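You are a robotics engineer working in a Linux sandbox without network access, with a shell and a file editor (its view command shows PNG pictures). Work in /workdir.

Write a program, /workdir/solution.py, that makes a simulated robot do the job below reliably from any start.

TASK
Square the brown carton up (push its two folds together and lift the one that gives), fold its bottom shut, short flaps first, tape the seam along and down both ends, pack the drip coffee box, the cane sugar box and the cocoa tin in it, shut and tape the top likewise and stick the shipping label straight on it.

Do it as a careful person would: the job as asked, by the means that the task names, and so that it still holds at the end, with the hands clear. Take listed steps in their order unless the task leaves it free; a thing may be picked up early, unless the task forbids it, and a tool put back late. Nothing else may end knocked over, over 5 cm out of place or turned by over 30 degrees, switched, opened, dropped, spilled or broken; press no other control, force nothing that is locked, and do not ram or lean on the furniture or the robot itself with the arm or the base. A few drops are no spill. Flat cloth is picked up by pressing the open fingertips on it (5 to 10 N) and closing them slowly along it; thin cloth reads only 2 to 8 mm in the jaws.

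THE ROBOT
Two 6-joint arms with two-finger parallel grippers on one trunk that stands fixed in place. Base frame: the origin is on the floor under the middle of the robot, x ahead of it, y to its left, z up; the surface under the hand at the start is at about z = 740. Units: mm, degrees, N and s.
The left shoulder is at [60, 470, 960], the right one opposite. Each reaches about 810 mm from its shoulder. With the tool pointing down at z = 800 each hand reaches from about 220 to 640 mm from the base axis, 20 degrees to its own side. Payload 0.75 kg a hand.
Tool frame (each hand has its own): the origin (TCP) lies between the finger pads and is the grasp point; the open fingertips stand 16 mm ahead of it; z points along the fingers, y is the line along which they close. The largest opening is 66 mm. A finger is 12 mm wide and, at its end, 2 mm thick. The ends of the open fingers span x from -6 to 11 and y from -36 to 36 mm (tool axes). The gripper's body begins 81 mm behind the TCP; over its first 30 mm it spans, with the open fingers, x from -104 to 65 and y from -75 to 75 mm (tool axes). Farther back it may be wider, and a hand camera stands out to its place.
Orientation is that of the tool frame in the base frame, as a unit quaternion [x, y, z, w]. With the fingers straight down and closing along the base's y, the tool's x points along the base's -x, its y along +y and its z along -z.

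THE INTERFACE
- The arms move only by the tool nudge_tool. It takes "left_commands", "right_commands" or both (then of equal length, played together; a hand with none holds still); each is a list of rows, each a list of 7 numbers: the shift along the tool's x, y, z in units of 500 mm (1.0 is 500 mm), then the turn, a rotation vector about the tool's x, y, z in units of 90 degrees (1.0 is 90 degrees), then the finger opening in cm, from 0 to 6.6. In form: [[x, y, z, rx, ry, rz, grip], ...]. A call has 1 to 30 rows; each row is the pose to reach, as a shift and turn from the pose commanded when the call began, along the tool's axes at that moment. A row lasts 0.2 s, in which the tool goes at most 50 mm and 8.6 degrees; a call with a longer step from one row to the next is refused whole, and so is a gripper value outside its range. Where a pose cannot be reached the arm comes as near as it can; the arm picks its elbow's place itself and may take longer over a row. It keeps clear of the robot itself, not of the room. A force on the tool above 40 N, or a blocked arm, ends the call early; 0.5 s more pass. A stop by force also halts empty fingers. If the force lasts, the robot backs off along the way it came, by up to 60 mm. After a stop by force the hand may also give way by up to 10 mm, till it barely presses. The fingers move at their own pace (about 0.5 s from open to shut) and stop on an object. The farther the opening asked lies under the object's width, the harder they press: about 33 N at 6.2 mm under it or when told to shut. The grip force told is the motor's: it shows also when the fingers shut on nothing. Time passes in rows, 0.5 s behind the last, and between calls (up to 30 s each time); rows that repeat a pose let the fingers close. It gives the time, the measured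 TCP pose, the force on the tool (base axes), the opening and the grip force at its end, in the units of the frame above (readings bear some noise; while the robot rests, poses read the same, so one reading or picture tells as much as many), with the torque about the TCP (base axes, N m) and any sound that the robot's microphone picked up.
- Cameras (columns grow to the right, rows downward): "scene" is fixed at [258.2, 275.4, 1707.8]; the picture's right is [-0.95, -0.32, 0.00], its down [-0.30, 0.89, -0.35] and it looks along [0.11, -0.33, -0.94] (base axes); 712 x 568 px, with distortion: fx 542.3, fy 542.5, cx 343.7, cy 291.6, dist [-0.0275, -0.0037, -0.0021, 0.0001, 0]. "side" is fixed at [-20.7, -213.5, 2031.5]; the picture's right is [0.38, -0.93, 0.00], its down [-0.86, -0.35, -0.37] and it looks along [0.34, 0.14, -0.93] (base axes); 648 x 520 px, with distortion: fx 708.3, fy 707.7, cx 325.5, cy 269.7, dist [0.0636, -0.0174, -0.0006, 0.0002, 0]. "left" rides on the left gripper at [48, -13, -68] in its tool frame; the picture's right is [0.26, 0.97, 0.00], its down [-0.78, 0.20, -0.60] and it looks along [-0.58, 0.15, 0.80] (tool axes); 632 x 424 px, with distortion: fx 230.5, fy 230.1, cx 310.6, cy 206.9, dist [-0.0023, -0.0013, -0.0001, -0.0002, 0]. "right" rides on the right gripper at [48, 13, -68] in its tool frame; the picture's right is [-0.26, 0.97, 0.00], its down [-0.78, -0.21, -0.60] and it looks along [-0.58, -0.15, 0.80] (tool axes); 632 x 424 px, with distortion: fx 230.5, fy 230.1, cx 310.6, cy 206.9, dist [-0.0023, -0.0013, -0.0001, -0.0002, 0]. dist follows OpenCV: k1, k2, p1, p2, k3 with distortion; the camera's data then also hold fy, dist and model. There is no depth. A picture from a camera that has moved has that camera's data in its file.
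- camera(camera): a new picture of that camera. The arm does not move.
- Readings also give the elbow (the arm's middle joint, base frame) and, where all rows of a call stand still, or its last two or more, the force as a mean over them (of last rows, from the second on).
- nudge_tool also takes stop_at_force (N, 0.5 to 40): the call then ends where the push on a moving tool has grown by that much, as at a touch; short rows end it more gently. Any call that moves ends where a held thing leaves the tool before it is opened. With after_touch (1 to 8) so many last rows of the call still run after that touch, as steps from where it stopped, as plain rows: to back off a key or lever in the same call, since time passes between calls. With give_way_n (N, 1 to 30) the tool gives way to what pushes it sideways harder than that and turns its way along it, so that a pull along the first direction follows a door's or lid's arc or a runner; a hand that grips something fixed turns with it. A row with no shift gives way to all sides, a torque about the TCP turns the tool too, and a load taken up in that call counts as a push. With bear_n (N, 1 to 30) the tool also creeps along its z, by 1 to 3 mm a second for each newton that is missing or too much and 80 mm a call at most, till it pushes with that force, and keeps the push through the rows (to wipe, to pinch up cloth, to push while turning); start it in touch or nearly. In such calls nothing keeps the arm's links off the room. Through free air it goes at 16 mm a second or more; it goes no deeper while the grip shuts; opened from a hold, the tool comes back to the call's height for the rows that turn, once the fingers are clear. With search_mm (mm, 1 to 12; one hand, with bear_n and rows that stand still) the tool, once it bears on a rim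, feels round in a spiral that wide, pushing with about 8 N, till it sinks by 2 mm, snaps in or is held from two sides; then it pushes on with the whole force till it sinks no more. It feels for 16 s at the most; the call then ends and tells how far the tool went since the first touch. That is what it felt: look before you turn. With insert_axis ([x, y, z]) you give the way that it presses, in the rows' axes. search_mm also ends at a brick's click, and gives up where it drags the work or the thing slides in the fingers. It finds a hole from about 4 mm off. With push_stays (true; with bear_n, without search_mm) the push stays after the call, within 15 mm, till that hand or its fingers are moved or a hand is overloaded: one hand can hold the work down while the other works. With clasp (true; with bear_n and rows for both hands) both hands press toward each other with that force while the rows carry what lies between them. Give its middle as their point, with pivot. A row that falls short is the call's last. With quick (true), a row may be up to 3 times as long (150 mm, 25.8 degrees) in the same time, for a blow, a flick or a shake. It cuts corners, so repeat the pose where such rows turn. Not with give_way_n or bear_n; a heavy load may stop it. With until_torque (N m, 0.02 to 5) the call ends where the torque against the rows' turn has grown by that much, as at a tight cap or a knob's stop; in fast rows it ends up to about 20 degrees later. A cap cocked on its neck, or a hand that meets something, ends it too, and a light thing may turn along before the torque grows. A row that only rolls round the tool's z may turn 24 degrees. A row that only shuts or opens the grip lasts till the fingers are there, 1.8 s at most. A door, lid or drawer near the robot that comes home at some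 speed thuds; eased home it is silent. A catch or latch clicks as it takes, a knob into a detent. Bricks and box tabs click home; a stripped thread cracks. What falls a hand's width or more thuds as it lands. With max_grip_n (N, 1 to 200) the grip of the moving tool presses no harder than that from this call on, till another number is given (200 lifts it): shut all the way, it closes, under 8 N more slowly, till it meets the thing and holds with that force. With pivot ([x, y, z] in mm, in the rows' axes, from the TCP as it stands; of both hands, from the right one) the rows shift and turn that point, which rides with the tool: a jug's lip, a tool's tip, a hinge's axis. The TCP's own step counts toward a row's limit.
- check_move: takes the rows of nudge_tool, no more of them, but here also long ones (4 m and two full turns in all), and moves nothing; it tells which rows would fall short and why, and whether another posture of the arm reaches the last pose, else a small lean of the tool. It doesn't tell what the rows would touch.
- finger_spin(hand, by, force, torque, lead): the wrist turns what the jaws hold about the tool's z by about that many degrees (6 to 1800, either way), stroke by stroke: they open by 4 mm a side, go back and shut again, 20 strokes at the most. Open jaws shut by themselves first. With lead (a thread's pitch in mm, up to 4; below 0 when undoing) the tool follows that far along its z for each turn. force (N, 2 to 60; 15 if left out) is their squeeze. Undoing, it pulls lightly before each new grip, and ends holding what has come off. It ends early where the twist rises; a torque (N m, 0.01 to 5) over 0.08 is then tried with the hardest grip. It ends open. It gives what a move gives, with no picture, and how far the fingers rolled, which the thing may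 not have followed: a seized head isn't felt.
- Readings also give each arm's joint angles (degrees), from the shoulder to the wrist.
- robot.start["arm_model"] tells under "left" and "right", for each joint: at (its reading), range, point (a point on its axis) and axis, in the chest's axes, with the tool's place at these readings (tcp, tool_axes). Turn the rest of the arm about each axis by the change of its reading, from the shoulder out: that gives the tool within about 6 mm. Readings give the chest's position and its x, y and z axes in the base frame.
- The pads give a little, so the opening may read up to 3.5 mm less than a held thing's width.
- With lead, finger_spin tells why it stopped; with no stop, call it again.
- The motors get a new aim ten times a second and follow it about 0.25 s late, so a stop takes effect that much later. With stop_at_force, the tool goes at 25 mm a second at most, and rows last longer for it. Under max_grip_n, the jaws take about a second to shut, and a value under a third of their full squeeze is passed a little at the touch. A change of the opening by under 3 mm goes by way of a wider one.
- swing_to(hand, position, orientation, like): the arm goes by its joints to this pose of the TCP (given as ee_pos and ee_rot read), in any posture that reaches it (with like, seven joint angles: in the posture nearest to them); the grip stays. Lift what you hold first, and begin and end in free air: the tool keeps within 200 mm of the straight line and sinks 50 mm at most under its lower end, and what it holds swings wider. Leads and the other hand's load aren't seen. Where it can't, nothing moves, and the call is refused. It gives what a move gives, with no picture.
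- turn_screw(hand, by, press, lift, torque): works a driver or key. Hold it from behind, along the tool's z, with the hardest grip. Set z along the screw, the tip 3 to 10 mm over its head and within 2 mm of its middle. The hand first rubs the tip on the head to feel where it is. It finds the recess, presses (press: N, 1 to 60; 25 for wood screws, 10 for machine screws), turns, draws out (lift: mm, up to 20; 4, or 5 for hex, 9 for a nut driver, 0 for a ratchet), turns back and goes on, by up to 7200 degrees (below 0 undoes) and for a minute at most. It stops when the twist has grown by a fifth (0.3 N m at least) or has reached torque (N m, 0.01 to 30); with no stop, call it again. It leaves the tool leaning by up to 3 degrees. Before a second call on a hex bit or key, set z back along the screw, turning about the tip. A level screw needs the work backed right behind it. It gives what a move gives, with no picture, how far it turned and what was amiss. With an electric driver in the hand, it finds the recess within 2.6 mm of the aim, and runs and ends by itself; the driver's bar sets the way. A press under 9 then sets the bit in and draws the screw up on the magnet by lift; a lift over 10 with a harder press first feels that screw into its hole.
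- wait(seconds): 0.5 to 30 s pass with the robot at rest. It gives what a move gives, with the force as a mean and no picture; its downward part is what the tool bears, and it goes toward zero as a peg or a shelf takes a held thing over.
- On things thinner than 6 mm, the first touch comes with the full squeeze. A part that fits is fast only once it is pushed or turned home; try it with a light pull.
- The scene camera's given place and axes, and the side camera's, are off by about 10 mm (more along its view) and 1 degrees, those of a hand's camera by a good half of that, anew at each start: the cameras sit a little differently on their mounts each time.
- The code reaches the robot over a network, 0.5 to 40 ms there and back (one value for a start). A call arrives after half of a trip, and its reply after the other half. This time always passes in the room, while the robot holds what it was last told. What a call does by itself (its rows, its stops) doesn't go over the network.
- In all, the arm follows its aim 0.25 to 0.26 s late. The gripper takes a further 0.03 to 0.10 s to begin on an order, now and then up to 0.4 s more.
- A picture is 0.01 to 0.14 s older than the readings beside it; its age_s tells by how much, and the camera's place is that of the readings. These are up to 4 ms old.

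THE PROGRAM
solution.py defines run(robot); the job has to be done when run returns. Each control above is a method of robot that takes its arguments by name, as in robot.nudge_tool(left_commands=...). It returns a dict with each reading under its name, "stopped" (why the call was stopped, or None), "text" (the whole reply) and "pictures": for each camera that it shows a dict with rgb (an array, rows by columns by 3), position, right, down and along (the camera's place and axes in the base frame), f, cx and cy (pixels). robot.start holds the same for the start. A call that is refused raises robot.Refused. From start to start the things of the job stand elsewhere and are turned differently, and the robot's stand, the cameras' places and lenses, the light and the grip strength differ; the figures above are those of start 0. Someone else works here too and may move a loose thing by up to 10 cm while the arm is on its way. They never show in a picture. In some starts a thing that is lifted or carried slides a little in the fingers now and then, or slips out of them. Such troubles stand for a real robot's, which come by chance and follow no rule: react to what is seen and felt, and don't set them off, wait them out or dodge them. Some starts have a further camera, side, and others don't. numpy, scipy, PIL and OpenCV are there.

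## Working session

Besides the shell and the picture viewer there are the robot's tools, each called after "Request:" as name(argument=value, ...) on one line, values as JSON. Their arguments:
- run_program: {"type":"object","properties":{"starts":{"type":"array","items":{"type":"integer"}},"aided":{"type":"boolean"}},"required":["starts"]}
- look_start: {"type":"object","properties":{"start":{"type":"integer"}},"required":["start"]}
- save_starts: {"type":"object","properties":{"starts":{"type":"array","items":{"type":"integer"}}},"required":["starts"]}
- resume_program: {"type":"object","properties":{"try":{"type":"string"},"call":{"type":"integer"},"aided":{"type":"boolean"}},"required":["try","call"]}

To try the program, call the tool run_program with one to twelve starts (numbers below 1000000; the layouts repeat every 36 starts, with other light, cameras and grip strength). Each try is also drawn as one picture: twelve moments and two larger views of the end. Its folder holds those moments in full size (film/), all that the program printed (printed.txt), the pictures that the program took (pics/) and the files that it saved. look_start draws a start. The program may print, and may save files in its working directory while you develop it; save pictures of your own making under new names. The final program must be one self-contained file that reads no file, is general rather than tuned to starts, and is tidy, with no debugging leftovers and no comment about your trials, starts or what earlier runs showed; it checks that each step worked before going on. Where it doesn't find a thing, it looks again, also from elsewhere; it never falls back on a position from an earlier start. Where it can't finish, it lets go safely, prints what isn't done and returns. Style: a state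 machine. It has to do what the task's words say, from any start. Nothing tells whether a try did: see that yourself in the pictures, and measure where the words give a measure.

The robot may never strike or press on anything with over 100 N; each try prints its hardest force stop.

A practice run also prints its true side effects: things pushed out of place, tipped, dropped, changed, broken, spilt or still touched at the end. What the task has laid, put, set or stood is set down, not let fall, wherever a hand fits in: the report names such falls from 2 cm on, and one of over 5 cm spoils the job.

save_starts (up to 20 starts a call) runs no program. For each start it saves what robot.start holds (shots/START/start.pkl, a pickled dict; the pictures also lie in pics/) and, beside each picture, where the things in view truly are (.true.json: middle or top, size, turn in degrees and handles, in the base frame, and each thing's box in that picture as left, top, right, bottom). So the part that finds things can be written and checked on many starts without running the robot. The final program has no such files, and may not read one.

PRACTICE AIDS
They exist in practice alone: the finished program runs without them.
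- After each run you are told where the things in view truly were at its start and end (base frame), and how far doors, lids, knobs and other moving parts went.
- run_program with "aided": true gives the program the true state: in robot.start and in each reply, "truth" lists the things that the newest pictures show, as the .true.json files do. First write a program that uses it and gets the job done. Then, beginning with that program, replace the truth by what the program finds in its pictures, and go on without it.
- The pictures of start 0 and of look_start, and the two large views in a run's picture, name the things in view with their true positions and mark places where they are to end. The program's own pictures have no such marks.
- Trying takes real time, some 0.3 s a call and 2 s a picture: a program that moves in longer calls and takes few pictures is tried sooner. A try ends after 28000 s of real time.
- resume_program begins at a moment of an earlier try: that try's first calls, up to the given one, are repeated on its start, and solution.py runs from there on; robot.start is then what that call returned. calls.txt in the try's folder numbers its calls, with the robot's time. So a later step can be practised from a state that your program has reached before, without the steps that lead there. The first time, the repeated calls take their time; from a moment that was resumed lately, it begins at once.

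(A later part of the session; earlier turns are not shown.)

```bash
    r = old(eyes, grip, spread); GRIPS.append((SPY.n, grip, r, eyes.hands.where(eyes.hands.right)[:2], SPY.now.get('red tape gun'))); return r
GRIPS = []
@hook(Job, 'advance')""")
s=s.replace("pickle.dump((SPY.log, PICS), open('log.pkl', 'wb'))","pickle.dump((SPY.log, PICS), open('log.pkl', 'wb')); pickle.dump(GRIPS, open('grips.pkl', 'wb'))")
s=s.replace("""        t = r.get('truth') or []; s.now = {x['name']: x for x in (t['things'] if isinstance(t, dict) else t)}; s.T.update""","""        t = r.get('truth') or []; s.now = {x['name']: x for x in (t['things'] if isinstance(t, dict) else t)}
        for k, x in s.now.items():
            if k in s.T and 'centre' in x and (k == 'brown carton' or 'carton' not in k) and (d := norm(vec(*x['centre']) - s.T[k]['centre'])) > 25 and min(norm(vec(*r.get(a + '_ee_pos', (0, 0, 0))) - x['centre']) for a in ('left', 'right')) > (60 if 'gun' not in k and 'carton' not in k else 230) and 'left_ee_pos' in r: log(f'  MOVED {s.n}', k, np.round(s.T[k]['centre']), '->', np.round(x['centre']))
        s.T.update""")
open('dev/harness.py','w').write(s)
s=open('tools/dry.py').read()
s=s.replace("job.on_flaps","job.scene.on_flaps")
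a=s.index("    def carry(old, name"); b=s.index("    hook('carry', carry)")
s=s[:a]+'''    def carry(old, name, ways, target, *a):
        H.width = 2 * job.scene.goods[name].half[1]; r = old(name, ways, target, *a); d = target(); W[GOODS[name].colour] = vec(*d.origin[:2], d.heading)
        if V: out.append(f'   carried {name} to {W[GOODS[name].colour]}')
        H.carried = getattr(H, 'carried', 0) + 1
        if H.carried > 12: raise RuntimeError('endless carrying')
        return r
'''+s[b:]
s=s.replace("k[-1][2] == 52)[1]","setattr(s, 'heard_at', s.key[0]), ['snap'] * (k[-1][2] == 54))[2]")
s=s.replace("job.eyes.calibrate = lambda flat: flat","job.eyes.calibrate = lambda flat: flat; job.eyes.overview = lambda: None\n    G0 = globals(); G0['tape_contrast'] = lambda *a: np.ones(15); job.scene.in_carton = lambda name: (job.eyes.look(H.left, job.scene.creases.origin, 270, VIEWS[3]) or out.append('   no view'), True)[1]")
s=s.replace("Sighting(guess, 1, None)","Sighting(guess, 1, [None])").replace("key = 'flat' if","key = 'x' if shape.colour in ('white', 'light') and a[0] == 70 else 'flat' if")
s=s.replace("Frame(rnd.uniform(600, 680), rnd.uniform(-570, -460), h := rnd.uniform(-10, 35)).at(*GUN_HANDLE[:2])[:2], h)","Frame(rnd.uniform(390, 535), rnd.uniform(-600, -470), h := rnd.uniform(-10, 33)).at(-89, -17)[:2], h)")
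open('tools/dry.py','w').write(s)
E
sed -i 's/\[a-g\]_/[a-h]_/' tools/v.py
cat > dev/dry_settings.py <<'E'
SETBACKS=2; IGNORE=["tape:r-gun","tape2:r-gun","sing","hold:swing-hands","hold2:swing-hands","pack2:swing-hands","tape2:rtrunk"]
E
export OMP_NUM_THREADS=1; time python3 tools/dry.py 2 14 16 18 28 29 30 33 2>&1 | cut -c1-400
```

```text
2 flat [355. -85. -75.] bot [378. -55. -56.] pack [375. -25. -56.] carried 3 calls 409 rows 1910
   stand_up:ltrunk=-11 stand_up:lroom=-3 check_flaps:swing-hands=-32 splay2:hands=-4 pack2:hands=-6 check_flaps2:swing-hands=-16 stick_label2:lroom=-3 stick_label2:hands=-4
14 flat [ 385. -115.  -85.] bot [378. -55. -56.] pack [375. -15. -56.] carried -1 calls 29 rows 123
   clear_table:lroom=-22
   !! clear_table: the left arm has no room for this
   !! clear_table: the left arm has no room for this
   !! Not done: squaring the carton, shutting the bottom, taping the bottom, packing the drip coffee box, packing the cane sugar box, packing the cocoa tin, shutting the top, taping the top, the label
16 flat [ 385. -115.  -75.] bot [378. -55. -56.] pack [375. -15. -56.] carried 3 calls 356 rows 1666
   check_flaps:swing-hands=-32 splay2:hands=-3 pack2:hands=-6 check_flaps2:swing-hands=-16 stick_label2:lroom=-24
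   !! stick_label: the left arm has no room for this
   !! stick_label: the left arm has no room for this
   !! Not done: the label
18 flat [ 355. -175.  -85.] bot [358. -95. -56.] pack [345. -45. -56.] carried 3 calls 407 rows 1908
   square:lD=-2 square:l-feeder=-1 square:r-gun=-16 stand_up:ltrunk=-8 stand_up:lroom=-2 check_flaps:swing-hands=-33 turn_over:ltrunk=-4 splay2:hands=-8 pack2:hands=-5 check_packing2:swing-hands=-1 shut2:lroom=-6 shut2:ltrunk=-15 check_flaps2:swing-hands=-16
28 flat [ 385. -115.  -75.] bot [378. -55. -56.] pack [375. -15. -56.] carried 3 calls 408 rows 1903
   clear_table:lroom=-5 clear_table:ljump=-1 check_flaps:swing-hands=-32 splay2:hands=-3 pack2:hands=-14 check_flaps2:swing-hands=-16 stick_label2:hands=-4
29 flat [ 385. -115.  -85.] bot [378. -55. -56.] pack [375. -15. -56.] carried 3 calls 408 rows 1901
   clear_table:ljump=-2 check_flaps:swing-hands=-32 splay2:hands=-3 pack2:hands=-9 check_flaps2:swing-hands=-16
30 flat [ 385. -115.  -85.] bot [378. -55. -56.] pack [375. -15. -56.] carried 2 calls 394 rows 1845
   check_flaps:swing-hands=-32 splay2:hands=-3 pack2:hands=-14 check_flaps2:swing-hands=-16
33 flat [385. -95. -85.] bot [378. -55. -56.] pack [375. -15. -56.] carried 3 calls 405 rows 1889
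   clear_table:ljump=-2 check_flaps:swing-hands=-32 splay2:hands=-3 pack2:hands=-6 check_flaps2:swing-hands=-16 stick_label2:hands=-4
real	1m56.101s
user	3m24.212s
sys	0m0.516s
```

```bash
cd /workdir && ls && wc -l src/*.py && cat tools/b.sh && cat dev/dry_settings.py && ls runs | tail -5
```

```text
__pycache__
dev
pics
runs
shots
solution.py
src
start0
tools
view
   122 src/a_math.py
   377 src/b_arm.py
   209 src/c_vision.py
   126 src/d_shapes.py
   137 src/e_eyes.py
   219 src/f_folding.py
   206 src/g_taping.py
   107 src/h_goods.py
   561 src/i_job.py
  2064 total
# tools/b.sh ['python settings']  -> solution.py with the harness;  tools/b.sh final -> without
cd /workdir; if [ "$1" = final ]; then cat src/*.py > solution.py; else (cat src/*.py dev/harness.py; echo "$1") > solution.py; fi; python3 -m py_compile solution.py
SETBACKS=2; IGNORE=["tape:r-gun","tape2:r-gun","sing","hold:swing-hands","hold2:swing-hands","pack2:swing-hands","tape2:rtrunk"]
054_start2
054_start22
054_start3
054_start5
055_start120
```

```bash
cd /workdir && cat src/a_math.py src/b_arm.py
```

```text
"""Set up a carton, tape its bottom, pack it, tape its top and label it.

The program has four layers: geometry, the arms (Arm, Hands), vision (Picture, fit, Eyes) and the job
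itself, a state machine (Job). Units are mm, degrees, N and s; places are in the base frame.
"""
import itertools
import math
import re
from collections import Counter, namedtuple

import cv2
import numpy as np
from scipy.spatial.transform import Rotation

X, Y, Z = np.eye(3)
NONE = np.zeros(3)
LEVEL = X + Y
TABLE = 740.0


class Setback(Exception):
    """A step did not go as it should."""


# ---------------------------------------------------------------------------------------------- geometry

def vec(*values):
    return np.array(values, float)


def norm(v):
    return float(np.linalg.norm(v))


def unit(v):
    return v / norm(v)


def wrap(angle, period=360):
    return (angle + period / 2) % period - period / 2


def cos_sin(angle):
    return math.cos(math.radians(angle)), math.sin(math.radians(angle))


def toward(heading):
    return vec(*cos_sin(heading), 0)


def heading_of(v):
    return math.degrees(math.atan2(v[1], v[0]))


def turn(vector):
    """The rotation matrix of a rotation vector."""
    return cv2.Rodrigues(np.radians(vector))[0]


def turn_of(R):
    """The rotation vector of a rotation matrix."""
    if np.trace(R) < -0.9:
        return Rotation.from_matrix(R).as_rotvec(degrees=True)
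    sine = vec(R[2, 1] - R[1, 2], R[0, 2] - R[2, 0], R[1, 0] - R[0, 1]) / 2
    return sine * math.degrees(math.atan2(norm(sine), (np.trace(R) - 1) / 2)) / max(norm(sine), 1e-12)


def slerp(A, B, t):
    return A @ turn(turn_of(A.T @ B) * t)


def ramp(x, *knots):
    """The value at x of the broken line through the knots (x, value)."""
    return float(np.interp(x, *zip(*knots)))


def between(keys, parts):
    """The keys after the first, with evenly spaced ones put in; parts(change) tells how many."""
    out = []
    for a, b in itertools.pairwise(np.array(keys, float)):
        n = max(1, math.ceil(parts(b - a)))
        out += [a + (b - a) * k / n for k in range(1, n + 1)]
    return out


class Frame:
    """A place and a heading; u runs along the heading, v to its left."""

    def __init__(self, x, y, heading, z=0.0):
        self.origin, self.heading = vec(x, y, z), heading
        self.u, self.v = toward(heading), toward(heading + 90)

    def at(self, u=0.0, v=0.0, z=0.0):
        return self.origin + u * self.u + v * self.v + z * Z

    def place(self, points):
        return self.origin + points @ np.array([self.u, self.v, Z])


class Block(Frame):
    """An upright box on the table: something to keep clear of."""

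    def __init__(self, x, y, heading, length, width, top=TABLE):
        super().__init__(x, y, heading)
        self.half, self.top = vec(length, width) / 2, top

    def beside(self, points):
        """The signed distance of points from the footprint."""
        d = abs((points - self.origin) @ np.column_stack([self.u, self.v])) - self.half
        return np.linalg.norm(np.maximum(d, 0), axis=-1) + np.minimum(d.max(-1), 0)

    def clearance(self, points):
        return np.maximum(self.beside(points), points[..., 2] - self.top).min()

    def samples(self):
        steps = np.linspace(-1, 1, 5)
        return self.place(np.array([(i * self.half[0], j * self.half[1], 0) for i in steps for j in steps]))

    def gap(self, other):
        return min(self.beside(other.samples()).min(), other.beside(self.samples()).min())


# -------------------------------------------------------------------------------------------------- arms

OPEN = 66.0
TIP, LOWER_EDGE, UPPER_EDGE = vec(4, 0, 16), vec(9, 0, 16), vec(-1, 0, 16)   # of the fingertips, in tool axes
UPPER_ARM, ELBOW_OFFSET, FOREARM, HAND_LENGTH = math.hypot(300, 60), math.degrees(math.atan2(60, 300)), 300.0, 199.8
TOOL_AHEAD = np.column_stack([-Z, Y, X])
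LOWEST, HIGHEST = vec(-175, -104, 2, -175, -105, -175), vec(175, 70, 178, 175, 126, 175)
REST, HIGH = vec(5, -25, 100, 0, 50, 0), vec(25, -12, 88)
TRUNK = Block(-105, 0, 0, 600, 2000, 852)

# The soft joints: sag for each mm of lever of elbow, wrist, hand and camera; the share of it that the motors
# do not read; friction at no load and for each degree of sag; give for each N mm.
SAG = np.array([[0, 0, 0, 0], [.19, .64, .16, .43], [0, .57, .05, .38],
                [0, 0, .92, 0], [0, 0, .55, -.16], [0, 0, 0, 0]]) / 300
UNREAD_SAG = vec(0, .1, .25, 0, .15, 0)
FRICTION, LOAD_FRICTION = vec(.34, .13, .36, .22, .18, .42), vec(0, .51, .36, 0, 0, 0)
GIVE = vec(.76, .32, .29, .92, .51, 2.0) / 1000

# Outermost points of the hand in tool axes: rail, cameras, wrist.
HAND_BODY = np.array([(0, 75, -90), (0, -75, -90), (0, 40, -81), (0, -40, -81), (-104, 0, -100), (-55, 0, -90),
                      (65, 20, -80), (65, -20, -80), (0, 0, -200)], float)


class Pose(namedtuple("Pose", "p R grip push")):
    """Where the TCP is to be, the finger opening, and the force that the hand is to exert there."""

    def shifted(self, shift):
        return self._replace(p=self.p + shift)

    def opened(self, grip):
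        return self._replace(grip=grip)

    def pushing(self, push):
        return self._replace(push=push)

    def blend(self, other, t):
        return Pose(self.p + (other.p - self.p) * t, slerp(self.R, other.R, t), other.grip,
                    self.push + (other.push - self.push) * t)

    def steps_to(self, other, mm, degrees):
        return max(norm(other.p - self.p) / mm, norm(turn_of(self.R.T @ other.R)) / degrees,
                   norm(other.push - self.push) / 4)

    def row_to(self, other):
        """The row of nudge_tool that leads to another pose."""
        row = [*(self.R.T @ (other.p - self.p) / 500), *(turn_of(self.R.T @ other.R) / 90), other.grip / 10]
        return [float(value) for value in row]

    def outline(self):
        """Points of the hand's body, then of the fingers' backs, then the two fingertips."""
        half = self.grip / 2
        fingers = [(0, half + 20, -35), (0, -half - 20, -35), (0, half + 2, 16), (0, -half - 2, 16)]
        return self.p + np.vstack([HAND_BODY, fingers]) @ self.R.T


def pitched(heading, pitch, roll=0.0):
    """The tool's axes when it points along a heading and down by pitch; at roll 0 the fingers close level."""
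    return turn(heading * Z) @ turn(pitch * Y) @ turn(roll * X) @ TOOL_AHEAD


ArmState = namedtuple("ArmState", "q sense goal order")


class Arm:
    """One arm's kinematics and softness, and the state that it was last sent to."""

    def __init__(self, name, sign):
        self.name, self.sign = name, sign
        self.shoulder = vec(60, -470 * sign, 960)
        self.zero = np.zeros(6)      # true joint angles less the read ones
        self.mount = np.zeros(6)     # shift and turn of the camera on its mount
        self.sense = np.zeros(6)     # which way each joint last moved
        self.tip = TIP               # the point in tool axes at which the hand pushes
        self.load = None             # place in tool axes and weight of a held thing
        self.holding = False
        self.q = self.goal = self.order = None

    @property
    def state(self):
        return ArmState(self.q, self.sense, self.goal, self.order)

    @state.setter
    def state(self, state):
        self.q, self.sense, self.goal, self.order = state

    def pose(self, point, pitch, heading=None, roll=0.0, grip=OPEN, push=NONE, tip=TIP):
        """The pose that puts tip at point; without a heading the tool lies in the arm's own plane."""
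        p = point
        for _ in range(3 if heading is None else 1):
            R = pitched(heading_of(p - self.shoulder) if heading is None else heading, pitch, roll)
            p = point - R @ tip
        return Pose(p, R, grip, push)

    def chain(self, q):
        """The TCP, the tool's axes, and each joint's axis and a point on it."""
        s = self.sign
        A = turn(s * q[0] * Z)
        across = A[:, 1]
        elbow = self.shoulder + A @ turn(q[1] * Y) @ vec(60, 0, 300)
        A = A @ turn((q[1] + q[2] - 90) * Y)
        forearm = A[:, 0]
        wrist = elbow + FOREARM * forearm
        A = A @ turn(s * q[3] * X)
        bend = A[:, 1]
        A = A @ turn(q[4] * Y) @ turn(s * q[5] * X)
        axes = np.array([s * Z, across, across, s * forearm, bend, s * A[:, 0]])
        points = np.array([self.shoulder, self.shoulder, elbow, wrist, wrist, wrist])
        return wrist + HAND_LENGTH * A[:, 0], A @ TOOL_AHEAD, axes, points

    def pose_at(self, q, grip=OPEN):
        return Pose(*self.chain(q)[:2], grip, NONE)

    def spare_reach(self, pose):
        return UPPER_ARM + FOREARM - norm(pose.p - HAND_LENGTH * pose.R[:, 2] - self.shoulder)

    def postures(self, pose):
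        """The joint angles that give a pose: the wrist bent one way and the other."""
        w = pose.p - HAND_LENGTH * pose.R[:, 2] - self.shoulder
        d = norm(w)
        if not 60 < d < UPPER_ARM + FOREARM - 1:
            return []
        pan = heading_of(w)
        lift = (90 - ELBOW_OFFSET - math.degrees(math.asin(w[2] / d))
                - math.degrees(math.acos((UPPER_ARM ** 2 + d * d - FOREARM ** 2) / (2 * UPPER_ARM * d))))
        elbow = 180 + ELBOW_OFFSET - math.degrees(
            math.acos((UPPER_ARM ** 2 + FOREARM ** 2 - d * d) / (2 * UPPER_ARM * FOREARM)))
        M = (turn(pan * Z) @ turn((lift + elbow - 90) * Y)).T @ pose.R @ TOOL_AHEAD.T
        twist, bend, roll = np.degrees([math.atan2(M[1, 0], -M[2, 0]), math.acos(min(1, max(-1, M[0, 0]))),
                                        math.atan2(M[0, 1], M[0, 2])])
        s = self.sign
        return [vec(s * pan, lift, elbow, s * twist, bend, s * roll),
                vec(s * pan, lift, elbow, s * wrap(twist + 180), -bend, s * wrap(roll + 180))]

    def posture_near(self, pose, q):
        options = [q + wrap(option - q) for option in self.postures(pose)]
        if not options:
            raise Setback(f"a place is out of the {self.name} arm's reach")
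        new = min(options, key=lambda option: abs(option - q).sum())
        twist = new[3] - q[3]
        if abs(new[4] * cos_sin(twist)[1]) < 0.3 and abs(new[4]) < 4:   # a straight wrist need not twist
            new[3:] = q[3], new[4] * cos_sin(twist)[0], q[5] + wrap(new[5] + twist - q[5])
        return new

    def sag(self, q):
        p, R, axes, points = self.chain(q)
        masses = np.array([points[2], points[3], p, p + 100 * R[:, 0]])
        levers = np.einsum("jk,jmk->jm", axes, np.cross(masses[None] - points[:, None], -Z))
        levers[:, 3] -= levers[:, 2]
        return (levers * SAG).sum(1)

    def true_angles(self, read):
        return read + self.zero + UNREAD_SAG * self.sag(read)

    def aim(self, q, push=NONE):
        """The joint angles to ask for so that the arm comes to rest at q and exerts the push."""
        p, R, axes, points = self.chain(q)
        moments = np.cross(p + R @ self.tip - points, push)
        if self.load is not None:
            moments += np.cross(p + R @ self.load[0] - points, self.load[1] * Z)
        sag = self.sag(q)
        friction = (FRICTION + LOAD_FRICTION * abs(sag)) * self.sense
        return q - self.zero - (1 + UNREAD_SAG) * sag + friction + GIVE * (axes * moments).sum(1)

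    def advance(self, pose):
        """Take a pose as the next goal; returns the pose to order for it."""
        q = self.posture_near(pose, self.q)
        self.sense = np.clip(self.sense + (q - self.q) / 0.08, -1, 1)
        self.q, self.goal = q, pose
        return self.pose_at(self.aim(q, pose.push), pose.grip)

    def room(self, path, q, blocks):
        """How far (in degrees, or 2 mm) a path begun in posture q keeps from all limits and from the blocks."""
        poses = path[:1]
        for a, b in itertools.pairwise(path):
            n = math.ceil(a.steps_to(b.pushing(a.push), 40, 8))
            poses += [a.blend(b, k / n) for k in range(1, n + 1)]
        reach = min(map(self.spare_reach, poses))
        if reach < 2:
            return reach - 100
        points = np.array([pose.outline() for pose in poses])
        room = min(reach, points[:, :-4, 2].min() - TABLE - 2, *(b.clearance(points) for b in [TRUNK, *blocks])) / 2
        for pose in poses:
            new = self.posture_near(pose, q)
            to_limit = min((new - self.zero - LOWEST).min(), (HIGHEST - new + self.zero).min()) - 3
            room, q = min(room, to_limit - 10 * (to_limit < -2), 45 - abs(new - q).max()), new
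        return room


Plan = namedtuple("Plan", "room path q")


class Hands:
    """Moves both arms, making up for their softness, and keeps the latest readings."""

    def __init__(self, robot):
        self.robot, self.reading = robot, dict(robot.start)
        self.arms = self.left, self.right = Arm("left", -1), Arm("right", 1)
        self.blocks = {}
        self.sounds = []
        for arm in self.arms:
            self.resync(arm)
            arm.goal = arm.pose_at(arm.q)

    def note(self, reply):
        self.reading.update(reply)
        self.sounds += [word.strip() for line in re.findall("heard: (.*)", reply["text"]) for word in line.split(",")]
        return reply

    def angles(self, arm):
        return np.delete(vec(*self.reading[arm.name + "_joint angles"]), 2)

    def gap(self, arm):
        return self.reading[arm.name + "_finger_gap"]

    def corrected(self, arm, p, R):
        """A pose on the hand as the motors read it, put where the calibrated arm has it."""
        angles = self.angles(arm)
        read, true = arm.pose_at(angles), arm.pose_at(arm.true_angles(angles))
        change = true.R @ read.R.T
        return true.p + change @ (p - read.p), change @ R

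    def where(self, arm):
        R = Rotation.from_quat(self.reading[arm.name + "_ee_rot"]).as_matrix()
        return Pose(*self.corrected(arm, vec(*self.reading[arm.name + "_ee_pos"]), R), self.gap(arm), NONE)

    def tip(self, arm):
        pose = self.where(arm)
        return pose.p + pose.R @ arm.tip

    def lag(self, arm):
        """How far the hand's tip is from its goal."""
        return self.tip(arm) - arm.goal.p - arm.goal.R @ arm.tip

    def resync(self, arm):
        """After a stop the robot holds the arm where it is."""
        arm.q, arm.sense = arm.true_angles(self.angles(arm)), np.zeros(6)
        arm.order = arm.pose_at(arm.aim(arm.q))

    def wait(self, seconds):
        self.note(self.robot.wait(seconds=seconds))

    def move(self, left=None, right=None, step=20, rows=1):
        """Go in straight lines through a pose or a list of poses for each hand, both hands keeping pace."""
        paths = {arm: [path] if isinstance(path, Pose) else path
                 for arm, path in zip(self.arms, (left, right)) if path is not None}
        goals = {arm: [arm.goal] for arm in paths}
        for k in range(max(map(len, paths.values()))):
            legs = {arm: (goals[arm][-1], path[min(k, len(path) - 1)]) for arm, path in paths.items()}
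            n = max(rows, *(math.ceil(a.steps_to(b, step, 6) - 1e-6) for a, b in legs.values()))
            for arm, (a, b) in legs.items():
                goals[arm] += [a.blend(b, j / n) for j in range(1, n + 1)]
        todo = [dict(zip(goals, poses)) for poses in zip(*goals.values())][1:]
        while todo:
            todo = self.play(todo)

    def play(self, todo):
        """Send as many goals as fit in one call; returns those that are still to do."""
        start = {arm: arm.state for arm in todo[0]}
        rows = []
        for index, goals in enumerate(todo):
            if len(rows) > 24:
                break
            legs = {arm: (arm.order, arm.advance(goal)) for arm, goal in goals.items()}
            n = max(1, *(math.ceil(a.steps_to(b, 49, 8.5)) for a, b in legs.values()))
            for j in range(1, n + 1):
                for arm, (a, b) in legs.items():
                    arm.order = a.blend(b, j / n)
                rows.append((index, {arm: arm.state for arm in legs}))
        for arm, state in start.items():
            arm.state = state
        if len(rows) > 30:
            raise Setback("an arm would have to jump")
        reply = self.note(self.robot.nudge_tool(**{
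            arm.name + "_commands": [arm.order.row_to(states[arm].order) for _, states in rows] for arm in start}))
        short = {name: [int(row) for row in re.findall(r"\d+", numbers)]
                 for name, numbers in re.findall(r"(\w+) hand out of reach[^:]*:([^(]*)", reply["text"])}
        stop_row = re.search(r"row (\d+)", reply["stopped"] or "")
        last = len(rows)
        if stop_row:
            last = int(stop_row[1])
        elif short and len(start) == 2:
            last = min(min(numbers, default=last) for numbers in short.values())
        index, states = rows[last - 1]
        for arm, state in states.items():
            arm.state = state
            if last in short.get(arm.name, ()) and not arm.goal.push.any():
                self.resync(arm)
        return self.after_stop(reply["stopped"], todo[index:]) if reply["stopped"] else todo[index + 1:]

    def after_stop(self, why, rest):
        """Go on if the fingers have merely come off a flap; anything else ends the step."""
        arm = self.left if "left hand" in why else self.right
        if "left the tool" not in why or arm.holding:
            self.halt(why)
        idle = {arm: arm.goal for arm in self.arms}
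        for arm in self.arms:
            self.resync(arm)
        return [{**idle, **goals} for goals in rest[:1] + rest]

    def halt(self, why):
        for arm in self.arms:
            grip = arm.goal.grip
            self.resync(arm)
            arm.goal = arm.pose_at(arm.q, grip)
        raise Setback(why)

    def grip(self, arm, opening, rows=4):
        self.move(**{arm.name: arm.goal.opened(opening)}, rows=rows)

    def swing(self, arm, q, splits=2):
        """Go by the joints, in shorter legs if the robot refuses the whole."""
        arm.sense = np.sign(q - arm.q)
        angles = arm.aim(q)
        order = arm.pose_at(angles)
        try:
            reply = self.note(self.robot.swing_to(
                hand=arm.name, position=order.p.tolist(), orientation=Rotation.from_matrix(order.R).as_quat().tolist(),
                like=np.insert(angles, 2, 0).tolist()))
        except self.robot.Refused as refusal:
            if not splits:
                raise Setback(str(refusal)) from refusal
            self.swing(arm, (arm.q + q) / 2, splits - 1)
            return self.swing(arm, q, splits - 1)
        arm.q, arm.goal, arm.order = q, arm.pose_at(q, arm.goal.grip), order
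        if reply["stopped"]:
            self.halt(reply["stopped"])

    def clearance(self, arm, q):
        """How far the hand in a posture is from the table, the things on it and the other hand."""
        points = arm.pose_at(q, arm.goal.grip).outline()
        other = (self.right if arm is self.left else self.left).goal.outline()
        return min(points[:, 2].min() - TABLE - 60, np.linalg.norm(points[:, None] - other, axis=2).min() - 50,
                   *(block.clearance(points) for block in [TRUNK, *self.blocks.values()]))

    def travel(self, arm, q):
        """Swing to a posture: directly if that way is clear, else over the top."""
        def spare(route):
            legs = between([arm.q, *route], lambda change: abs(change).max() / 4)
            return min(min(self.clearance(arm, w) for w in legs) - needed, 0)

        def lifted(w, pan):
            return np.r_[pan, HIGH[1:], w[3:]]

        needed = min(25, self.clearance(arm, arm.q) - 3, self.clearance(arm, q) - 3)
        middle = (arm.q + q) / 2
        routes = [[q]] if abs(q - arm.q).max() < 70 else []
        routes += [[lifted(middle, HIGH[0]), q], [lifted(arm.q, HIGH[0]), lifted(q, HIGH[0]), q],
                   [lifted(arm.q, arm.q[0]), lifted(q, q[0]), q]]
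        for w in next((route for route in routes if spare(route) == 0), None) or max(routes, key=spare):
            self.swing(arm, w)

    def rest(self, arm):
        if abs(arm.q - REST).max() > 1:
            self.travel(arm, REST)

    def plan(self, arm, paths, touching=("carton",)):
        """Of the paths offered, and the postures to begin them in, the one with the most room; early ones first."""
        blocks = [block for name, block in self.blocks.items() if name not in touching]
        best = Plan(-math.inf, None, None)
        for rank, path in enumerate(paths):
            if best.room > 14 - rank / 4:
                break
            for q in arm.postures(path[0]):
                room = min(arm.room(path, q, blocks), 14) - rank / 4 - abs(q - arm.q).max() / 200
                if room > best.room:
                    best = Plan(room, path, q)
        return best

    def enter(self, arm, paths, touching=("carton",)):
        """Choose a path and bring the hand to its beginning."""
        plan = self.plan(arm, paths, touching)
        if plan.room < -10:
            raise Setback(f"the {arm.name} arm has no room for this")
        self.travel(arm, plan.q)
        return plan.path
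```

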